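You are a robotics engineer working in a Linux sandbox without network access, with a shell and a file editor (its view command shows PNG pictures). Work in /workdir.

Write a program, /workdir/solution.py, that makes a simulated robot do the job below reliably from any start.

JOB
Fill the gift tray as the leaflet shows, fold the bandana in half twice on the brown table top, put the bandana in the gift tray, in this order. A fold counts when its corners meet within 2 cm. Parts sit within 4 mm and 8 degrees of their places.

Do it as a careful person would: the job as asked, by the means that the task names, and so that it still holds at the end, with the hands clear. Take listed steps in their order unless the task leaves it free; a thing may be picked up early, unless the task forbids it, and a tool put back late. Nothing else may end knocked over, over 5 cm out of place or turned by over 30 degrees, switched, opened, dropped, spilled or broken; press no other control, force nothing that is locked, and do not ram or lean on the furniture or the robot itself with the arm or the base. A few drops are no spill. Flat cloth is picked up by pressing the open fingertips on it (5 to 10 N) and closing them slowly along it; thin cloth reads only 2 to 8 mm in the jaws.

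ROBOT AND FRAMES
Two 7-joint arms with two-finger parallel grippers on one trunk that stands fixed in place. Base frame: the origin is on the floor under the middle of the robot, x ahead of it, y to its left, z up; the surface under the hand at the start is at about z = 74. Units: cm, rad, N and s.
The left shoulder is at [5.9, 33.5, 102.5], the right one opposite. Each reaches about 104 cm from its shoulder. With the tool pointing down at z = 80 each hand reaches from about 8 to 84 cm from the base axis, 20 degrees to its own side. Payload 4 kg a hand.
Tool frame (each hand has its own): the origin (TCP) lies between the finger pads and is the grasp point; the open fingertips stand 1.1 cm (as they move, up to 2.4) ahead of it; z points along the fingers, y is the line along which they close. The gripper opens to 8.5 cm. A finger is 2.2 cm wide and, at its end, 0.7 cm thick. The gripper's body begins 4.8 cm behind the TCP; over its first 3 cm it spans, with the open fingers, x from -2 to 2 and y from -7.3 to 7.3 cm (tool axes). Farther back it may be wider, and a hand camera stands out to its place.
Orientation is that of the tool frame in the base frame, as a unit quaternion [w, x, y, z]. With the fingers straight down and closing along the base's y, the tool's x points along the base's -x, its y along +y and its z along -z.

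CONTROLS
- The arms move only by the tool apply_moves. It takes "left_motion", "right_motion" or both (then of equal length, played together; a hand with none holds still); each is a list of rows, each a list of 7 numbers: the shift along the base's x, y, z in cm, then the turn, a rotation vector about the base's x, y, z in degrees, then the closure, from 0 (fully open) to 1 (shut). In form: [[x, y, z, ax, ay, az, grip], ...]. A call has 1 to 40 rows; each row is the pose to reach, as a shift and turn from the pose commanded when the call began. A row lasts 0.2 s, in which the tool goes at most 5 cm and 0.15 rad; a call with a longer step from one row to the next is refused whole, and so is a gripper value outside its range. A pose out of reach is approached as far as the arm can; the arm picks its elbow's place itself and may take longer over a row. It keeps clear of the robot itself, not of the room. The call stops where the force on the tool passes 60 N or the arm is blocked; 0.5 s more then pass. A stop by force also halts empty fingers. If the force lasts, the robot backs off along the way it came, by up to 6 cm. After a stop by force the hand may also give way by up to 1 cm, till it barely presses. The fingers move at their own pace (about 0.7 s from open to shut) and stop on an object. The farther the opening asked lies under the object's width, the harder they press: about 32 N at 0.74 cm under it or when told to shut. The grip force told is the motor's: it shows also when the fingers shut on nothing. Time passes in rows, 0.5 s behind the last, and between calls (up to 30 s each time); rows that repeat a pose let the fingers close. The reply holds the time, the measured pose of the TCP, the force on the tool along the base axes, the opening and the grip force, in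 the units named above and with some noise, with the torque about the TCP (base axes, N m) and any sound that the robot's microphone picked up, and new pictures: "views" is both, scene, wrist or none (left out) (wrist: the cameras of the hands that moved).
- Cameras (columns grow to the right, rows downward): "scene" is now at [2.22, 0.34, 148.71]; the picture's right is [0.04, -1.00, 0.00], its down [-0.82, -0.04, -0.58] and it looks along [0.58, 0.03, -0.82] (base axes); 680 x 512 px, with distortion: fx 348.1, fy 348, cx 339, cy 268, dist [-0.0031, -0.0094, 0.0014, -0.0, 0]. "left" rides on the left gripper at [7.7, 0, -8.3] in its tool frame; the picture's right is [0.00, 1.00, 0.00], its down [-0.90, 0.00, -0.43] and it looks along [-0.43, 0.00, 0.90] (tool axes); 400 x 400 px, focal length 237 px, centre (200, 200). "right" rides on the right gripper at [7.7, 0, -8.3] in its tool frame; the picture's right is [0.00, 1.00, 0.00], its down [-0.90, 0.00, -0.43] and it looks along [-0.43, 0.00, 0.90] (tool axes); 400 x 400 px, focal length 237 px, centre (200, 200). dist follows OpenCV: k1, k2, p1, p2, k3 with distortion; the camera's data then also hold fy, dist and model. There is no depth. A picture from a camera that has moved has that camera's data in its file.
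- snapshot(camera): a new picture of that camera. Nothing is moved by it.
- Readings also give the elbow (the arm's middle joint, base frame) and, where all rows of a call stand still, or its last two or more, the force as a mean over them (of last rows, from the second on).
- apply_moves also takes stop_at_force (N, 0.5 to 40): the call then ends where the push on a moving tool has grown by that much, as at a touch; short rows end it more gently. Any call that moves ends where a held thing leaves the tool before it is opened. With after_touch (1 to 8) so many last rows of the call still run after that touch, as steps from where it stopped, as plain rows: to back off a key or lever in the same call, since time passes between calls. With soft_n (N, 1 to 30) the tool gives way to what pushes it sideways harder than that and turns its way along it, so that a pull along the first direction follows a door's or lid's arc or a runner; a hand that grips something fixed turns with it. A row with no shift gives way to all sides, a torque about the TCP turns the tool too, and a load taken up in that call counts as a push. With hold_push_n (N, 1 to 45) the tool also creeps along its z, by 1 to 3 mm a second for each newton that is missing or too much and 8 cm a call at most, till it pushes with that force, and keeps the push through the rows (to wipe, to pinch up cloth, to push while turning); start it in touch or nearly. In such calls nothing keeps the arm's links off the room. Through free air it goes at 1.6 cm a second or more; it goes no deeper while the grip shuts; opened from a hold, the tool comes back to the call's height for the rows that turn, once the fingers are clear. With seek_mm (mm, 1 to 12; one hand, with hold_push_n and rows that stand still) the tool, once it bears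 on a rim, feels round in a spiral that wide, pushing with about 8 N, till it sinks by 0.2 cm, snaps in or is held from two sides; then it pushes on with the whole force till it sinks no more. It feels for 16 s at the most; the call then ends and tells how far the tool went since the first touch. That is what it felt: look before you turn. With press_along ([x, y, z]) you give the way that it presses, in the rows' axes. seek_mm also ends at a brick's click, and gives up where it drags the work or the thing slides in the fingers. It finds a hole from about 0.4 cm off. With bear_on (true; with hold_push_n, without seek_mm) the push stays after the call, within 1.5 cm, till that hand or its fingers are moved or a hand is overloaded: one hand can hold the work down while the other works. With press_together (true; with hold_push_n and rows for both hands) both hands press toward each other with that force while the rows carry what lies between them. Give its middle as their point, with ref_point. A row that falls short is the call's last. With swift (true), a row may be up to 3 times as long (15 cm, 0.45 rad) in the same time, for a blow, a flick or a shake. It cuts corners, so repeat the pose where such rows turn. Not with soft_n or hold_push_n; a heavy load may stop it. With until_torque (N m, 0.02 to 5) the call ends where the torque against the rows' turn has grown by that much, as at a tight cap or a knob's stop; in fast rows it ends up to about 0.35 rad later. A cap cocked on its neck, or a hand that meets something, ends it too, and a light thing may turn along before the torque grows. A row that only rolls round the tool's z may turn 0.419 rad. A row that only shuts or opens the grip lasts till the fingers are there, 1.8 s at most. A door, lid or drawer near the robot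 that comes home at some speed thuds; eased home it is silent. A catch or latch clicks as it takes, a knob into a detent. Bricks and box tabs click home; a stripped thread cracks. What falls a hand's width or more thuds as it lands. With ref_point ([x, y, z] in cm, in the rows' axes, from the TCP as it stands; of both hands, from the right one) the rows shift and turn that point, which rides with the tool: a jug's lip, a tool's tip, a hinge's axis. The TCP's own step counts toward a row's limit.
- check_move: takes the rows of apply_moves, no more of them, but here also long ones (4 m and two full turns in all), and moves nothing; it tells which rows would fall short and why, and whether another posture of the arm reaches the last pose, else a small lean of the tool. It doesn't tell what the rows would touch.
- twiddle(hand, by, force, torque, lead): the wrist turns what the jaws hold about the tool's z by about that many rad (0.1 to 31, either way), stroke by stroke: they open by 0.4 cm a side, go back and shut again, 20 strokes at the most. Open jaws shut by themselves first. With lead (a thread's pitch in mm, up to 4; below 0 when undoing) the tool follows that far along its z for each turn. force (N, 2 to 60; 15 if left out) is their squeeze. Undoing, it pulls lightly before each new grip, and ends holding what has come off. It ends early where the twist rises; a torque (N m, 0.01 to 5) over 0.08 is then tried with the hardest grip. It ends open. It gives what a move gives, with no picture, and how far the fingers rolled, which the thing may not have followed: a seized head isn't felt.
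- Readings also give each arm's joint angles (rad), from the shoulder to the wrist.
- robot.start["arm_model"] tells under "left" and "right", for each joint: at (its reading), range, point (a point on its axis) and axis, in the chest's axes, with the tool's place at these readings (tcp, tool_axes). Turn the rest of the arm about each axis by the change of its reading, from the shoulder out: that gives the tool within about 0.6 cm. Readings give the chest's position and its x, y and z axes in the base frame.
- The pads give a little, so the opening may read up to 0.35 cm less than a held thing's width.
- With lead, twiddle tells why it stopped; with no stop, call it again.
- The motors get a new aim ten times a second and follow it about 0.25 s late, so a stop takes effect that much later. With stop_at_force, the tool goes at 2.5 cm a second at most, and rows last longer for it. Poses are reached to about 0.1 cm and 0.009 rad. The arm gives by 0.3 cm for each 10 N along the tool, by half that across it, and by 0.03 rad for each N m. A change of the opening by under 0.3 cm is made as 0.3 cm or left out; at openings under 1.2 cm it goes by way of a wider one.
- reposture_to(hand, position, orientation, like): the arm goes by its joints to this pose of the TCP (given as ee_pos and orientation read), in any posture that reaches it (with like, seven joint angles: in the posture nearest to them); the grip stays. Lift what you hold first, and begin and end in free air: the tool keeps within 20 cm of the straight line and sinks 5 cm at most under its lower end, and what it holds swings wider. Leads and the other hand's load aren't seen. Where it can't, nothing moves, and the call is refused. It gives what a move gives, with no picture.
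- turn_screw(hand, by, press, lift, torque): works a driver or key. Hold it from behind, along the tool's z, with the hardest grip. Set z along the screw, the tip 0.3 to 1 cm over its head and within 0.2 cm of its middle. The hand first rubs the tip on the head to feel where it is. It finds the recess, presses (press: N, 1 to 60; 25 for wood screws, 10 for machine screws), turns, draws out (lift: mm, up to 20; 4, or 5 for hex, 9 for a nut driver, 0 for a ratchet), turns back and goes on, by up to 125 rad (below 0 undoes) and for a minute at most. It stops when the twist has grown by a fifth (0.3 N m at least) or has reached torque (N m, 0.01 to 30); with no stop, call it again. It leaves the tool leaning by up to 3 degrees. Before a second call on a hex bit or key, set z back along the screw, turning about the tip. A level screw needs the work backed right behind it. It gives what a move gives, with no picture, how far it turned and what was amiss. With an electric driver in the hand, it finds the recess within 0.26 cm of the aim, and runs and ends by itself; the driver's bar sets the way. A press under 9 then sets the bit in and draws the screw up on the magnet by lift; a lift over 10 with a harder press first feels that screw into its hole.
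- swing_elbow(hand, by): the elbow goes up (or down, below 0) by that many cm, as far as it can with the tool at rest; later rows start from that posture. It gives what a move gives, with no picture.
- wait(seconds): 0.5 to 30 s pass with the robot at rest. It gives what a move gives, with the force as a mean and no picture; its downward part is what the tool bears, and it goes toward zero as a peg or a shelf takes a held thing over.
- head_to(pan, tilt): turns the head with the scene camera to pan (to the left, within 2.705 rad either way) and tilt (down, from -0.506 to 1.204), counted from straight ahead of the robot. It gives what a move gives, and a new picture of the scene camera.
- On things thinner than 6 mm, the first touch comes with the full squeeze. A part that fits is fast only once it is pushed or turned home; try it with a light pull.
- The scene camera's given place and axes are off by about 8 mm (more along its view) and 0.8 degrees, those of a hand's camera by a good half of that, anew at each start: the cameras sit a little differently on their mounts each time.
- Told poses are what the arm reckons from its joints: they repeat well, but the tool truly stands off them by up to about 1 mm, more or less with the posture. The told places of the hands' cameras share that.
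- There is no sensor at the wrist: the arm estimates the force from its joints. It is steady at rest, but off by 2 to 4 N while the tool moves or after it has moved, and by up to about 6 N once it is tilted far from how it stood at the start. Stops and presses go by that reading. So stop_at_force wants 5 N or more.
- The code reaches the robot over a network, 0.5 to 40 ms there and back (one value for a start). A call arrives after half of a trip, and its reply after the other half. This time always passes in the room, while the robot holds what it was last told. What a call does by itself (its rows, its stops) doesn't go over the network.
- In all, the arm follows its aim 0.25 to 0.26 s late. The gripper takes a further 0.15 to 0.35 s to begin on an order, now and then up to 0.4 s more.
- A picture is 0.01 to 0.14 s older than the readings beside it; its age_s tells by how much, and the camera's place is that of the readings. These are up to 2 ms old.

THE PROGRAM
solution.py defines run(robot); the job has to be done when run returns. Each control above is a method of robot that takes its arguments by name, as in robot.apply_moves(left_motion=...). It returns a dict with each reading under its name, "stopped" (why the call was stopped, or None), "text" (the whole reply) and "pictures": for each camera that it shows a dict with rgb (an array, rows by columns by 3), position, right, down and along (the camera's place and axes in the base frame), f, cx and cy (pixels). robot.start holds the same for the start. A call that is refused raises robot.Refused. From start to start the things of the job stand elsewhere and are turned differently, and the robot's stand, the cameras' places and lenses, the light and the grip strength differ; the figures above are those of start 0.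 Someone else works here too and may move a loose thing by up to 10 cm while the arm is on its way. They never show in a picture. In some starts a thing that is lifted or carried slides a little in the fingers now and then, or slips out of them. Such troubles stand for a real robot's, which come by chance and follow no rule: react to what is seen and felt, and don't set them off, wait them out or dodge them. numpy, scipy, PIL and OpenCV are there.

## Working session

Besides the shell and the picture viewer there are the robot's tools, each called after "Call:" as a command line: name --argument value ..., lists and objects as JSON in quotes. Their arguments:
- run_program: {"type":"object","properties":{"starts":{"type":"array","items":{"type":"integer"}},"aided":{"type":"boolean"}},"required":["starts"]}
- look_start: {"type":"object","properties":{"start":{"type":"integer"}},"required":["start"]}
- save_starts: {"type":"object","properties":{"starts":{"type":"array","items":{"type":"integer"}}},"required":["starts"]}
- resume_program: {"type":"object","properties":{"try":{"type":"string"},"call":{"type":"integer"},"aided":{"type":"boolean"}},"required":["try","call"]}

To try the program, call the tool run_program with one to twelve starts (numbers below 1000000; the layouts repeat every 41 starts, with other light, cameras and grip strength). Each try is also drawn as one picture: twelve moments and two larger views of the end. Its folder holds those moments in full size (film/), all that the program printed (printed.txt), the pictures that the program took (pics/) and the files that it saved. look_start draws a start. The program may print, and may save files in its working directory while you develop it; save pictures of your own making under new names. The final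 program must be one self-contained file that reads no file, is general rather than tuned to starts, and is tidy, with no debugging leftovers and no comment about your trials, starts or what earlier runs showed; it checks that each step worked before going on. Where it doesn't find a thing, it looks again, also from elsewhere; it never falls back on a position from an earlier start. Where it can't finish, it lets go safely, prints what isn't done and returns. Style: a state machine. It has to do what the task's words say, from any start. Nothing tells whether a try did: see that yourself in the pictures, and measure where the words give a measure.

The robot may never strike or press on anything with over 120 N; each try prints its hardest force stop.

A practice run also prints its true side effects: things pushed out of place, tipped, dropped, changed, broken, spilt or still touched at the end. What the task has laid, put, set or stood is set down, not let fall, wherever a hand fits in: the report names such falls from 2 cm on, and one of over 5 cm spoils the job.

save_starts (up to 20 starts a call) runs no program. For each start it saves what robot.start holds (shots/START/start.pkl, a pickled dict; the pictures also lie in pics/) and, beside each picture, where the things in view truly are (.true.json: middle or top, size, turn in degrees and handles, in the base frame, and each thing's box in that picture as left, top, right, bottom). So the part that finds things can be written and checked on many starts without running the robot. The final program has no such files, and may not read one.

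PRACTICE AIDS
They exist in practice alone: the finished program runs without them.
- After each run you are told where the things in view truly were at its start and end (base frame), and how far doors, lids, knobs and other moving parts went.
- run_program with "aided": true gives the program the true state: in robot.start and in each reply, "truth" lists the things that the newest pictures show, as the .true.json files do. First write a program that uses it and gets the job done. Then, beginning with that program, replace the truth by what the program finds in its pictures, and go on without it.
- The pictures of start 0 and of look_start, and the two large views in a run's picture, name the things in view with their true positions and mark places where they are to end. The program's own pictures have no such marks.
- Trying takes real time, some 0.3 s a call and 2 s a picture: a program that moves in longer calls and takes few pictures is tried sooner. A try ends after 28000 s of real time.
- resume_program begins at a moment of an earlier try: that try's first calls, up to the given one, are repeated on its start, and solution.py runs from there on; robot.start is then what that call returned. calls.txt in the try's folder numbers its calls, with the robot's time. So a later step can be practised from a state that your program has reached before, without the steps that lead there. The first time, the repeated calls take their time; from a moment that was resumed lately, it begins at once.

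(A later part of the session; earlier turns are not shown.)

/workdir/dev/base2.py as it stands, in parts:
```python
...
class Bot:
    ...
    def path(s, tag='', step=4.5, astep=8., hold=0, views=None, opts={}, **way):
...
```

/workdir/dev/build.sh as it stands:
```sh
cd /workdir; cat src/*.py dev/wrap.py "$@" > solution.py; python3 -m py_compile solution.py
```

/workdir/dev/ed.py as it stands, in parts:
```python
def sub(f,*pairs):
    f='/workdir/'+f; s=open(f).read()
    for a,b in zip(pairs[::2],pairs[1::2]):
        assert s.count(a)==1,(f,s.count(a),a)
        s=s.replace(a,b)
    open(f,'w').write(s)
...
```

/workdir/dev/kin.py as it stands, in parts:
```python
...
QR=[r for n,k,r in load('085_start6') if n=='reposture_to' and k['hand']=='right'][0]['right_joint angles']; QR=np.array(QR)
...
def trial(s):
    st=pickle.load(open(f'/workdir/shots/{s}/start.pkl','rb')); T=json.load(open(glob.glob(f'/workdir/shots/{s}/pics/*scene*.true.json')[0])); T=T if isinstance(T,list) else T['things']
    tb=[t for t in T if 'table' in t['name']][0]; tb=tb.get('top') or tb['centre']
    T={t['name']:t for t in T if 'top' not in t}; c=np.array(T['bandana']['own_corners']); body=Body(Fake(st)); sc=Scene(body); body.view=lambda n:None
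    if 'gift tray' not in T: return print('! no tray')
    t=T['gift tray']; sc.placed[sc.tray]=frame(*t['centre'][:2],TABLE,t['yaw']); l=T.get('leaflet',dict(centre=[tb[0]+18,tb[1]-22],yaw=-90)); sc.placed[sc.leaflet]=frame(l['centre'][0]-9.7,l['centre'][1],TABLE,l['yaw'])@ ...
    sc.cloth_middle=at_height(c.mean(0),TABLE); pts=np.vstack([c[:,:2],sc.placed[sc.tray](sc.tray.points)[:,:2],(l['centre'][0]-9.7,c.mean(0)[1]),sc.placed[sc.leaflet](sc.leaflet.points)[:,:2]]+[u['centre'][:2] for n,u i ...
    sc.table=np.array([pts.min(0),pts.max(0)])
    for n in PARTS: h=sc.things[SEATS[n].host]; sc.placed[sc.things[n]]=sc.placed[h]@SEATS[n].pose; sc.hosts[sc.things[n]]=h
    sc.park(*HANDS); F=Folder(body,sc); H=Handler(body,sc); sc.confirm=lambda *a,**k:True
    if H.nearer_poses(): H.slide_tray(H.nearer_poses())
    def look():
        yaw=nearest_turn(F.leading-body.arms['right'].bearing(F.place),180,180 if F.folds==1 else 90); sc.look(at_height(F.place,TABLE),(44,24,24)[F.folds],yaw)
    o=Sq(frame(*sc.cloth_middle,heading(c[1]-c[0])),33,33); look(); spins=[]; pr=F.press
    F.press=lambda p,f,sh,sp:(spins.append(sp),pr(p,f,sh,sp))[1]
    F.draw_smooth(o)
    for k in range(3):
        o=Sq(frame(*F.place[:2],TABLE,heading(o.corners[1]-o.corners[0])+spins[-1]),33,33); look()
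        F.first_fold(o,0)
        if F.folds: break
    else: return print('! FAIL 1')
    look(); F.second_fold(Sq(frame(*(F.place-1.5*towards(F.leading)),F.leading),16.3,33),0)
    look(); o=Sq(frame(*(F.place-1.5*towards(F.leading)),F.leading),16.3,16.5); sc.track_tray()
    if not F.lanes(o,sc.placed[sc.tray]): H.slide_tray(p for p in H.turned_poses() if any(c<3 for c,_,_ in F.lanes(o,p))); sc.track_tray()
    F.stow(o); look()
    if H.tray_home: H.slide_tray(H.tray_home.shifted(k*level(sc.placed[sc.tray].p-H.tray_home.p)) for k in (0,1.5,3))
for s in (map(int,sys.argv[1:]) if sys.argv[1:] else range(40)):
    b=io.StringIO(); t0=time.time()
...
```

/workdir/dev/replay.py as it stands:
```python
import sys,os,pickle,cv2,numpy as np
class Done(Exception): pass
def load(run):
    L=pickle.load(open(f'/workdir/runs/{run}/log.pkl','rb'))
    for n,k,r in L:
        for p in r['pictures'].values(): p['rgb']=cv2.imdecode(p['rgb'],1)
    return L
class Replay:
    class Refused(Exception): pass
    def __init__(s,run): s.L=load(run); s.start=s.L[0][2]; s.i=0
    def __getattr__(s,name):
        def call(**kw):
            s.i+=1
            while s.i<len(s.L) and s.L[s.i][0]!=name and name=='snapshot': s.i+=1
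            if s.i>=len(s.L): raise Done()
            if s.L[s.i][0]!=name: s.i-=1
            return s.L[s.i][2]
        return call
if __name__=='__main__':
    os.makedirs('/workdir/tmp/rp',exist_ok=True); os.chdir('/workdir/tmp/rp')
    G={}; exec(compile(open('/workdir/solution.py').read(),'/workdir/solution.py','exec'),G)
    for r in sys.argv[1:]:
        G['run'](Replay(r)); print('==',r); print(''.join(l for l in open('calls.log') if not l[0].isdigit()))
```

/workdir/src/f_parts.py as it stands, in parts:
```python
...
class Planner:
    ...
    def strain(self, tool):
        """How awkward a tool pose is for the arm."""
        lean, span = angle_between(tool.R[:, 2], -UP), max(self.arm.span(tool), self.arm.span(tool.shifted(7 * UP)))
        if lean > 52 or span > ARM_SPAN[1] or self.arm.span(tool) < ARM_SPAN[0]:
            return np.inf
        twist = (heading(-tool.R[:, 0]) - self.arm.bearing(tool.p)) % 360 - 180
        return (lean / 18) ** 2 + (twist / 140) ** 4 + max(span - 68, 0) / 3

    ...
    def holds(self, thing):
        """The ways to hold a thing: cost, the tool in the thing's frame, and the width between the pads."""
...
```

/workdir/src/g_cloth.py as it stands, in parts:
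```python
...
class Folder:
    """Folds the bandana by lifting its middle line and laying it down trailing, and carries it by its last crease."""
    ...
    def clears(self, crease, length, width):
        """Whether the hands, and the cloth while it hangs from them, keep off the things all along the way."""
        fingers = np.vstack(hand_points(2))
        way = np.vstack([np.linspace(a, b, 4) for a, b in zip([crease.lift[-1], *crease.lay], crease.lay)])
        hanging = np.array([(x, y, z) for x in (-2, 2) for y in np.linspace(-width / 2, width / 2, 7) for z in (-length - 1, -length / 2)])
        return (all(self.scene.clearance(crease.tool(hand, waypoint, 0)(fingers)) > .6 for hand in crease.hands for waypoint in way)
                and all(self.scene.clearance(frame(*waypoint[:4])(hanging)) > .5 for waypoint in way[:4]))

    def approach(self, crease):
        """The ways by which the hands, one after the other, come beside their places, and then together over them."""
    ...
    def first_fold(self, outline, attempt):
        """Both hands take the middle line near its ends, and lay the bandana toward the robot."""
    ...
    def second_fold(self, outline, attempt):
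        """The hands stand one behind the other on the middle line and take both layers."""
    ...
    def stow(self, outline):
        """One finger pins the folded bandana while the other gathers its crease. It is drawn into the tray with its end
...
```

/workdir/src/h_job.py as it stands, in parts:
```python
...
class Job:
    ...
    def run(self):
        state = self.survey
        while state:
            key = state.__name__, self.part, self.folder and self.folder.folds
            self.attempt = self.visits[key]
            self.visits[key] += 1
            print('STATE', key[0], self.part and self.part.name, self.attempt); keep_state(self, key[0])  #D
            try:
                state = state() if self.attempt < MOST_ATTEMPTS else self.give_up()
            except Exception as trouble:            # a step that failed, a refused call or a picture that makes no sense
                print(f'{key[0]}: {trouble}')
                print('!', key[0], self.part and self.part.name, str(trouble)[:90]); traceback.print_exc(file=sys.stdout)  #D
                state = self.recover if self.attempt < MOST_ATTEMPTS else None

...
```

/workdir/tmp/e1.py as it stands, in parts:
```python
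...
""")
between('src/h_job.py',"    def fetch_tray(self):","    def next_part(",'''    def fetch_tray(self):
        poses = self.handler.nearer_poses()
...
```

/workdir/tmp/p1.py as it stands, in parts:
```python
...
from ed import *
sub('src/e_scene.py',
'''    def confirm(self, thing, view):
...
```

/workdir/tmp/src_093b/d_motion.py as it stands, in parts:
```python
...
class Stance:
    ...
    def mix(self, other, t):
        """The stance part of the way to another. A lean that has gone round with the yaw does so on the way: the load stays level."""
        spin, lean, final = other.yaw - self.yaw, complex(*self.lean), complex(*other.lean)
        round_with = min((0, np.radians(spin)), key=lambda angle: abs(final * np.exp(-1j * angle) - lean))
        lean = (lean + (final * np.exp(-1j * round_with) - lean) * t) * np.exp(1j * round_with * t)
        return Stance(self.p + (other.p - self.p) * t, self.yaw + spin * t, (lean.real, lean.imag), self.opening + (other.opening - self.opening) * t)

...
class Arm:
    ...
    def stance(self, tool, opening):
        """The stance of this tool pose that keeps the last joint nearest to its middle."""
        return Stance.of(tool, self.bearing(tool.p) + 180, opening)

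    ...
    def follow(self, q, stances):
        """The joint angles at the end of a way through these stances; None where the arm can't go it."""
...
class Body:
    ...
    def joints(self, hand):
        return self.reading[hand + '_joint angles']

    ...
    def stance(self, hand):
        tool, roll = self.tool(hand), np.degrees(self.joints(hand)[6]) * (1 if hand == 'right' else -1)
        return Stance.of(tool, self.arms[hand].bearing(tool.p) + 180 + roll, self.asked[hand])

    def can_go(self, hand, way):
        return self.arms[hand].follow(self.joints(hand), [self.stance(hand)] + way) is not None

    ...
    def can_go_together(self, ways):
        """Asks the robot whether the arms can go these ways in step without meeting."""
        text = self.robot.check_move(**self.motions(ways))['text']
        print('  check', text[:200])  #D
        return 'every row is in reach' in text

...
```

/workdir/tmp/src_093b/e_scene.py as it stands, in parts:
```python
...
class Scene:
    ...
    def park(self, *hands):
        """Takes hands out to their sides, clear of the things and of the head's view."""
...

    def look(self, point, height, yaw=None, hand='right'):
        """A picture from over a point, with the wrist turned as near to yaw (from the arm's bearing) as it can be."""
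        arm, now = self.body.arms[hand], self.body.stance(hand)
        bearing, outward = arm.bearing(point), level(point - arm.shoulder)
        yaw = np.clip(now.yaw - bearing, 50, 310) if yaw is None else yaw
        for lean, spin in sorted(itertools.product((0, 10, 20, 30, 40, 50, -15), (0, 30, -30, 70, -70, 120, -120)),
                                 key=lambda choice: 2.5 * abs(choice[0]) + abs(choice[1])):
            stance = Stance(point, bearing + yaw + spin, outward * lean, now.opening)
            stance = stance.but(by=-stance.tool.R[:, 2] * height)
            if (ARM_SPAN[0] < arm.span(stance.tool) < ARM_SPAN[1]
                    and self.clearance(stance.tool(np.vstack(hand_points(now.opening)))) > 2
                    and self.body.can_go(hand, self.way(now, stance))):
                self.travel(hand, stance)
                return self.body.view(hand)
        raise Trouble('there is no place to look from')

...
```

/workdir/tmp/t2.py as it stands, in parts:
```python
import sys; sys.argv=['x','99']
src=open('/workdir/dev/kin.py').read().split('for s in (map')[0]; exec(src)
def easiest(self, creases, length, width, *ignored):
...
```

```bash
cd /workdir && sh dev/build.sh && cat dev/off.py && cat > tmp/k2.py <<'E'
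import sys,collections
src=open('/workdir/dev/kin.py').read()
head,tail=src.split("for s in (map(int")
exec(head)
_e=Folder.easiest
def easiest(self,creases,length=0.,width=0.):
    r=_e(self,creases,length,width)
    if len(creases) and len(creases[0][1].hands)==1:
        C=collections.Counter()
        ranked = sorted(((cost + crease.strain(), crease) for cost, crease in creases), key=lambda entry: entry[0])
        for cost,crease in ranked[:150]:
            if cost==np.inf: C['strain']+=1; continue
            if not self.clears(crease,0,0): C['clear']+=1; continue
            onward = crease.ways(np.vstack([crease.take, crease.lift, crease.lay]))
            ways = {hand: way + onward[hand] for hand, way in self.approach(crease).items()}
            if not self.body.can_go('right',ways['right']):
                for k in range(1,len(ways['right'])+1):
                    if not self.body.can_go('right',ways['right'][:k]): break
                C['go%d/%d'%(k-len(ways['right'])+len(onward['right']),len(onward['right']))]+=1; continue
            if not self.body.can_go_together(ways): C['tog']+=1; continue
            C['ok']+=1
        print('!',len(creases),dict(C),'q',np.round(self.body.joints('right'),1).tolist().__repr__().replace('.',','))
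    return r
Folder.easiest=easiest
exec("for s in (map(int"+tail)
E
python3 tmp/k2.py 0 2 14 18 20 21 22 26 28 31 37
```

```text
# offline harness: solution.py namespace + replay of a run's log
import sys,os; sys.path.insert(0,'/workdir/dev')
from replay import *
os.makedirs('/workdir/tmp/rp',exist_ok=True); os.chdir('/workdir/tmp/rp')
exec(compile(open('/workdir/solution.py').read(),'/workdir/solution.py','exec'),globals())
def begin(run):
    global LOG
    LOG=Logged(Replay(run)); setup(LOG)
0 5s 40 {'go-2/15': 12, 'clear': 3, 'strain': 25} q [0,7, 0,8, 1,3, 1,5, 2,4, -1,5, -1,0] TROUBLE there is no way into the tray
2 4s slid [57 -38] 36 [57 -38] 81 [0 -0] 40 {'go-2/15': 12, 'strain': 28} q [0,5, 1,0, 1,6, 1,3, 2,1, -1,7, -2,4] TROUBLE there is no way into the tray
14 5s 60 {'go-2/15': 12, 'strain': 48} q [0,2, 1,0, 1,4, 1,1, 2,1, -1,5, -1,7] TROUBLE there is no way into the tray
18 5s 40 {'go-2/15': 12, 'go0/15': 4, 'strain': 24} q [0,1, 0,9, 1,3, 1,2, 2,3, -1,6, -1,6] TROUBLE there is no way into the tray
20 4s slid [50 -41] 1 [50 -41] -74 [0 -0] 40 {'go-2/15': 7, 'strain': 33} q [0,6, 1,0, 1,7, 1,6, 2,2, -1,7, -2,8] TROUBLE there is no way into the tray
21 4s slid [61 -56] -19 [61 -56] -64 [0 -0] 40 {'go-2/15': 12, 'go0/15': 4, 'strain': 24} q [0,1, 1,0, 1,4, 1,0, 2,1, -1,7, -2,8] TROUBLE there is no way into the tray
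22 4s 60 {'go-2/15': 15, 'strain': 45} q [0,3, 0,8, 1,3, 1,4, 2,4, -1,5, -0,7] TROUBLE there is no way into the tray
26 4s slid [64 -49] 10 [60 -49] -65 [0 0] 60 {'go-2/15': 16, 'strain': 44} q [0,2, 1,0, 1,4, 1,1, 2,2, -1,7, -1,8] TROUBLE there is no way into the tray
28 5s slid [60 -59] 15 [56 -59] 75 [0 0] 40 {'go-2/15': 4, 'go0/15': 8, 'strain': 28} q [-0,0, 0,9, 1,1, 1,1, 2,4, -1,6, -0,4] TROUBLE there is no way into the tray
31 3s 40 {'go-2/15': 12, 'clear': 3, 'strain': 25} q [0,8, 0,8, 1,3, 1,5, 2,4, -1,5, -1,0] TROUBLE there is no way into the tray
37 5s 60 {'go-2/15': 12, 'go0/15': 12, 'strain': 36} q [0,1, 0,9, 1,3, 1,3, 2,3, -1,6, -1,5] TROUBLE there is no way into the tray
```

```bash
cd /workdir && cat > tmp/k3.py <<'E'
import sys,collections
src=open('/workdir/dev/kin.py').read()
head,tail=src.split("for s in (map(int")
exec(head)
print(QR)
_e=Folder.easiest
def easiest(self,creases,length=0.,width=0.):
    r=_e(self,creases,length,width)
    if len(creases) and len(creases[0][1].hands)==1:
        ranked = sorted(((cost + crease.strain(), crease) for cost, crease in creases), key=lambda entry: entry[0])
        cost,crease=ranked[0]
        onward = crease.ways(np.vstack([crease.take, crease.lift, crease.lay]))
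        way=[self.body.stance('right')]+self.approach(crease)['right']+onward['right']
        arm=self.body.arms['right']; q=self.body.joints('right'); print(arm.range.T,file=sys.stderr)
        for a,b in zip(way,way[1:]):
            for t in np.linspace(0,1,5)[:-1]:
                q2=arm.follow(q,[a.mix(b,t),a.mix(b,t+.25)]); print(a.mix(b,t+.25).p,round(a.mix(b,t+.25).yaw),q2,file=sys.stderr)
                if q2 is None: return r
                q=q2
    return r
Folder.easiest=easiest
exec("for s in (map(int"+tail)
E
python3 tmp/k3.py 0 22 2>&1 | cut -c1-150; grep -h "repos" runs/093_start55/calls.log | head -20
```

```text
[[-3.05 -2.2  -3.05  0.03 -3.05 -2.04 -3.05]
 [ 3.05  2.2   3.05  2.53  3.05  2.04  3.05]]
[ 53.83 -22.31  95.75] 248 [ 0.93  0.86  1.42  1.51  2.3  -1.49 -1.47]
[ 52.55 -13.43  93.5 ] 225 [ 1.09  0.97  1.48  1.5   2.18 -1.54 -1.99]
[51.27 -4.54 91.25] 202 [ 1.21  1.08  1.52  1.41  2.06 -1.6  -2.55]
[50.    4.35 89.  ] 180 None
[-0.42  0.33  0.85  1.72 -0.26  1.21  0.3 ]
0 5s TROUBLE there is no way into the tray
[[-3.05 -2.2  -3.05  0.03 -3.05 -2.04 -3.05]
 [ 3.05  2.2   3.05  2.53  3.05  2.04  3.05]]
[ 53.67 -35.36  95.75] 248 [ 0.69  0.82  1.41  1.56  2.33 -1.46 -1.2 ]
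[ 52.45 -22.12  93.5 ] 225 [ 0.98  0.93  1.51  1.6   2.21 -1.5  -1.78]
[51.23 -8.89 91.25] 202 [ 1.18  1.07  1.55  1.5   2.07 -1.59 -2.42]
[50.    4.35 89.  ] 180 None
22 3s TROUBLE there is no way into the tray
1 repos t7.0 r7 hand=left posi[-0.41  0.34  0.87  1.71 -0.27  1.22  0.3 ] 
2 repos t16.4 r18 hand=right p[-0.4   0.34  0.89  1.71 -0.28  1.22  0.31] 
206 repos t380.2 r596 hand=lef[-0.42  0.33  0.85  1.72 -0.27  1.21  0.29] 
228 repos t421.4 r719 hand=lef[-0.43  0.33  0.84  1.72 -0.27  1.22  0.3 ] 
262 repos t498.7 r949 hand=rig[-0.41  0.34  0.86  1.72 -0.26  1.21  0.3 ] 
```

```bash
cd /workdir && python3 - <<'E'
import sys; sys.path.insert(0,'dev')
from off import *
for run in ['093_start55','093_start62','093_start57','093_start48','093_start50']:
    L=load(run); q=np.array([r['right_joint angles'] for n,k,r in L if 'right_joint angles' in r])
    print(run,q.min(0),q.max(0))
    print(q[::25])
E
```

```text
093_start55 [-0.41  0.21 -0.51  0.57 -0.82 -1.74 -2.92] [1.53 1.32 1.49 2.09 2.59 1.63 1.75]
[[ 0.72  0.21  1.13  1.66 -0.2   1.39 -2.7 ]
 [-0.05  0.84  0.73  1.41 -0.59  1.11 -0.69]
 [ 0.23  0.64  0.39  1.8  -0.33  0.76  0.04]
 [ 0.52  0.89  0.3   1.38 -0.29  0.91 -0.15]
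 [ 0.2   0.93  0.53  1.39 -0.51  0.96 -0.6 ]
 [ 0.47  0.9   0.47  1.43 -0.46  0.93 -0.76]
 [ 0.5   0.57 -0.36  1.8   1.03  0.66  1.19]
 [ 0.16  1.28  1.4   0.94  1.91 -1.6  -2.63]]
093_start62 [-0.42  0.33 -0.46  0.56 -0.53 -1.81 -2.93] [1.63 1.35 1.64 2.22 2.42 1.77 1.73]
[[ 0.24  0.42  0.92  1.37 -0.33  1.51 -2.48]
 [-0.26  0.81  0.07  1.07 -0.06  1.27  1.57]
 [ 0.3   0.7   0.    1.5  -0.    0.95  1.3 ]
 [ 0.2   0.81  0.49  1.46 -0.42  0.98 -0.09]
 [-0.08  1.05  0.38  0.93 -0.35  1.21  0.34]
 [-0.15  1.    0.28  1.   -0.36  1.03  0.65]
 [ 1.16  0.86  0.69  2.22  0.76 -0.73  1.37]]
093_start57 [-0.47  0.29 -0.52  0.57 -0.72 -0.53 -2.37] [0.98 1.25 1.43 2.08 1.12 1.64 1.75]
[[ 0.68  0.59  1.43  1.57 -0.58  1.49 -2.37]
 [-0.26  0.85  0.42  1.04 -0.33  1.31  0.32]
 [-0.33  0.82  0.41  1.08 -0.31  1.3   0.39]
 [ 0.69  0.67  0.39  1.74 -0.34  0.8  -0.58]
 [-0.37  0.76  0.33  1.28 -0.32  1.    0.43]
 [ 0.49  0.72  0.2   1.52 -0.17  0.92 -0.17]
 [-0.16  0.63  0.71  1.36 -0.41  1.3  -0.95]
 [ 0.59  0.7  -0.46  1.54  0.89  0.87  1.67]]
093_start48 [-0.68  0.33 -1.24  0.46 -0.81 -0.09 -2.24] [0.95 1.27 0.86 2.09 2.4  1.78 2.44]
[[-0.53  0.58 -1.24  1.48  0.55  1.46  2.44]
 [-0.05  1.25  0.63  0.56 -0.77  1.49 -1.12]
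 [ 0.02  1.01  0.61  1.01 -0.69  1.36 -0.97]
 [-0.09  0.93 -0.04  1.08  0.04  1.13  1.67]
 [-0.1   0.86 -0.07  0.99  0.04  1.29  1.66]
 [-0.12  0.97 -0.11  1.11  0.1   1.06  1.62]
 [-0.16  0.88 -0.19  0.99  0.14  1.29  1.61]
 [ 0.52  0.78 -0.21  1.63  0.21  0.76  0.76]
 [-0.14  0.98 -0.21  1.1   0.24  1.08  1.52]
 [-0.12  1.18 -0.24  0.64  0.23  1.33  1.58]
 [-0.18  1.06 -0.28  0.79  0.25  1.32  1.59]
 [ 0.45  1.16  0.66  0.83 -0.08  1.29 -1.61]
 [-0.19  1.09 -0.28  0.78  0.26  1.3   1.62]
 [-0.03  1.    0.3   0.94 -0.15  1.1  -0.72]
 [ 0.52  0.76  0.23  1.26  0.07  0.65 -2.01]
 [-0.33  0.85 -0.09  1.49 -0.09  0.84  0.38]]
093_start50 [-0.41  0.24 -0.66  0.54 -0.58 -0.08 -2.6 ] [0.97 1.19 1.28 2.31 2.49 1.68 1.66]
[[ 0.78  0.49  1.28  1.58 -0.47  1.42 -2.6 ]
 [ 0.08  0.37  0.36  1.9  -0.16  0.9   0.14]
 [ 0.15  0.43  0.77  2.05 -0.4   0.83 -0.88]
 [ 0.27  0.94 -0.02  0.87  0.02  1.34  0.72]
 [ 0.45  0.57 -0.07  1.84  0.06  0.73  0.22]
 [-0.13  0.26  0.37  1.96 -0.11  0.94 -0.37]
 [ 0.71  0.61 -0.39  1.68  0.85  0.82  1.57]
 [-0.12  0.72  0.18  1.54 -0.14  0.9   0.13]
 [-0.17  0.68  0.2   1.61 -0.17  0.86  0.15]]
```

```bash
cd /workdir && cat dev/ed.py && python3 - <<'E'
import sys; sys.path.insert(0,'dev')
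from ed import *
sub('src/e_scene.py','''    def look(self, point, height, yaw=None, hand='right'):
        """A picture from over a point, with the wrist turned as near to yaw (from the arm's bearing) as it can be."""
''','''    def unwind(self):
        """Sets the right arm straight if its wrist has come to bend over backward."""
        if self.body.joints('right')[5] < -.2 and not self.body.holds('right'):
            self.park('right')

    def look(self, point, height, yaw=None, hand='right'):
        """A picture from over a point, with the wrist turned as near to yaw (from the arm's bearing) as it can be."""
        self.unwind()
''')
sub('src/h_job.py','''            try:
                state = state() if''','''            try:
                self.scene.unwind()
                state = state() if''')
sub('dev/kin.py','F.stow(o); look()','sc.unwind(); F.stow(o); look()','look(); F.second_fold(','look(); sc.unwind(); F.second_fold(','        F.first_fold(o,0)','        sc.unwind(); F.first_fold(o,0)','if H.tray_home: H','sc.unwind()\n    if H.tray_home: H')
E
sh dev/build.sh && (python3 dev/kin.py $(seq 0 19) > tmp/ka.txt & python3 dev/kin.py $(seq 20 39) > tmp/kb.txt; wait); cat tmp/ka.txt tmp/kb.txt; cat dev/e_job.py | head -30
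```

```text
def sub(f,*pairs):
    f='/workdir/'+f; s=open(f).read()
    for a,b in zip(pairs[::2],pairs[1::2]):
        assert s.count(a)==1,(f,s.count(a),a)
        s=s.replace(a,b)
    open(f,'w').write(s)
def between(f,a,b,new):
    f='/workdir/'+f; s=open(f).read(); assert s.count(a)==1,(s.count(a),a); i=s.index(a); j=s.index(b,i+1) if b else len(s)
    open(f,'w').write(s[:i]+new+s[j:])
0 4s | 2 [0 0 -1] [52 12 270] [58 -36 258]
1 4s slid [57 -46] 7 [53 -46] 67 [0 -0] | 2 [0 0 -1] [52 12 270] [55 -51 247] slid [53 -46] 67 [57 -46] 7 [0 0]
2 4s slid [57 -38] 36 [57 -38] 81 [0 -0] | 1 [0 0 -1] [52 12 270] [61 -43 261] slid [57 -38] 81 [57 -38] 36 [0 -0]
3 4s | 1 [0 0 -1] [52 12 270] [59 -57 293]
4 3s | 0 [0 0 -1] [52 12 270] [51 -45 283]
5 3s | 0 [0 0 -1] [54 12 270] [58 -39 276]
6 4s slid [46 -37] -1 [46 -37] 59 [0 0] | 3 [0 0 -1] [52 12 270] [47 -42 239] slid [46 -37] 59 [46 -37] -1 [0 -0]
7 4s slid [71 -43] -87 [61 -39] -87 [0 -0] | 0 [0 0 -1] [56 12 270] [57 -43 273] slid [61 -39] -87 [71 -43] -87 [0 -0]
8 5s slid [57 -48] 6 [57 -48] -69 [0 -0] | 1 [0 0 -1] [52 12 270] [55 -54 291] slid [57 -48] -69 [57 -48] 6 [0 0]
9 4s | 0 [0 0 -1] [52 12 270] [54 -47 261]
10 4s | 2 [0 0 -1] [56 12 270] [60 -48 251]
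11 4s | 3 [0 0 -1] [52 12 270] [57 -49 299]
12 4s | 4 [0 0 -1] [52 12 270] [57 -44 305]
13 3s | 0 [0 0 -1] [52 12 270] [52 -39 262]
14 4s | 1 [0 15 -1] [62 12 270] [74 -58 271]
15 5s slid [61 -49] -25 [53 -49] -70 [0 0] | 2 [0 0 -1] [52 12 270] [51 -54 290] slid [53 -49] -70 [60 -49] -25 [0 -0]
16 5s slid [68 -52] 162 [63 -49] 162 [0 0] | 2 [0 0 -1] [58 12 270] [63 -49 252] slid [63 -49] 162 [68 -52] 162 [0 0]
17 5s slid [71 -57] -89 [57 -52] -89 [0 -0] | 0 [0 0 -1] [56 8 270] [53 -56 271] slid [57 -52] -89 [71 -57] -89 [0 -0]
18 4s | 2 [0 0 -1] [52 8 270] [50 -57 244]
19 4s | 3 [0 0 -1] [52 12 270] [60 -50 250]
20 4s slid [50 -41] 1 [50 -41] -74 [0 -0] | 1 [0 0 -1] [52 12 270] [48 -46 286] slid [50 -41] -74 [50 -41] 1 [0 0]
21 4s slid [61 -56] -19 [61 -56] -64 [0 -0] | 2 [0 0 -1] [54 8 270] [59 -62 296] slid [61 -56] -64 [61 -56] -19 [0 -0]
22 3s | 0 [0 0 -1] [52 12 270] [50 -52 269]
23 3s | 1 [0 0 -1] [52 12 270] [47 -53 248]
24 4s slid [66 -36] -18 [62 -36] -18 [0 0] slid [62 -36] -18 [62 -36] -78 [0 -0] | 3 [0 15 -1] [60 16 270] [59 -41 282] slid [62 -36] -78 [66 -36] -18 [0 -0]
25 6s slid [71 -50] -75 [58 -48] -75 [0 -0] slid [58 -48] -75 [58 -48] -105 [0 -0] | 1 [0 15 -1] [62 12 270] [53 -51 255] slid [58 -48] -105 [71 -50] -75 [0 -0]
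26 5s slid [64 -49] 10 [60 -49] -65 [0 0] | 2 [0 0 -1] [52 12 270] [58 -55 295] slid [60 -49] -65 [64 -49] 10 [0 0]
27 5s slid [63 -60] 166 [59 -55] 166 [0 0] | 1 [0 0 -1] [56 12 270] [58 -55 256] slid [59 -55] 166 [63 -60] 166 [0 0]
28 5s slid [60 -59] 15 [56 -59] 75 [0 -0] | 1 [0 0 -1] [52 8 270] [59 -64 255] slid [56 -59] 75 [60 -59] 15 [0 -0]
29 5s slid [70 -55] -68 [56 -53] -68 [0 -0] slid [56 -53] -68 [56 -53] -83 [0 0] | 1 [0 0 -1] [56 12 270] [52 -58 277] slid [56 -53] -83 [70 -55] -68 [0 -0]
30 4s | 0 [0 0 -1] [52 12 270] [48 -55 257]
31 3s | 1 [0 0 -1] [52 12 270] [57 -35 260]
32 4s slid [65 -45] -168 [60 -44] -168 [0 -0] | 0 [0 0 -1] [52 12 270] [60 -44 282] slid [60 -44] -168 [65 -45] -168 [0 -0]
33 3s | 4 [0 15 -1] [52 12 270] [71 -53 318]
34 3s | 4 [0 0 -1] [52 12 270] [55 -60 306]
35 4s | 0 [0 0 -1] [52 12 270] [45 -50 272]
36 5s slid [56 -38] -1 [56 -38] -61 [0 -0] | 2 [0 0 -1] [52 12 270] [54 -44 299] slid [56 -38] -61 [56 -38] -1 [0 -0]
37 4s | 0 [0 0 -1] [52 8 270] [48 -61 254]
38 4s | 2 [0 0 -1] [52 12 270] [49 -47 288]
39 4s slid [57 -42] 151 [57 -42] 166 [0 -0] | 1 [0 0 -1] [52 12 270] [57 -42 256] slid [57 -42] 166 [57 -42] 151 [0 -0]
import os,json,fcntl
def next_job():
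    with open('/workdir/tmp/queue.txt','r+') as f:
        fcntl.flock(f,fcntl.LOCK_EX); L=f.read().strip().split('\n'); f.seek(0); f.truncate(); f.write('\n'.join(L[1:]))
    print('! job',L[0]); return L[0]
def setup(robot):
    global J,body,scene,RB
    if 'arm_model' not in robot.start: robot.start={**robot.start,'arm_model':pickle.load(open('/workdir/shots/0/start.pkl','rb'))['arm_model']}
    RB=robot; J=Job(robot); body,scene=J.body,J.scene
    for h in HANDS: body.asked[h]=0 if body.holds(h) else min(8.5,body.width(h))
def old(s):
    global F
    st=pickle.load(open(f'/workdir/tmp/state_{s}.pkl','rb'))
    for n,(m,c,b) in st['cams'].items(): k=body.cameras[n]; k.mount,k.calibrated,k.brown=m,c,b
    scene.placed[scene.leaflet]=Frame(*st['leaflet']); t=st['truth']['gift tray']; scene.placed[scene.tray]=frame(*t['centre'][:2],TABLE,t['yaw'])
    scene.cloth_middle=at_height(st['cloth'][:,0].mean(0),TABLE); lp=scene.placed[scene.leaflet].p
    scene.table=np.array(st['table']); scene.table=scene.table if scene.table.shape==(2,2) else np.array([scene.table[:,0].min(0),np.maximum(scene.table[:,0].max(0),lp[:2])])
    for n in PARTS: h=scene.things[SEATS[n].host]; scene.placed[scene.things[n]]=scene.placed[h]@SEATS[n].pose; scene.hosts[scene.things[n]]=h
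    RB.truth={**{NM.get(k,k):v for k,v in st['truth'].items()},**RB.truth}
    F=J.folder=Folder(body,scene)
def state(run,call):
    global F
    st=pickle.load(open(f'/workdir/runs/{run}/states.pkl','rb'))[call]; T=scene.things
    for n,(m,c,b) in st['cams'].items(): k=body.cameras[n]; k.mount,k.calibrated,k.brown=m,c,b
    scene.placed={T[n]:Frame(*p) for n,p in st['placed'].items()}; scene.hosts={T[a]:T[b] for a,b in st['hosts'].items()}; scene.__dict__.update(st['scene'])
    F=J.folder=Folder(body,scene); F.place,F.leading,F.folds=st['folder']; J.drawn,J.stowed=st['job']; body.asked.update(st['asked']); RB.truth={**st['truth'],**RB.truth}
def go(first='check_bandana',until=None,**kw):
    P.update(kw)
    if until:
        def stop(): return None
```

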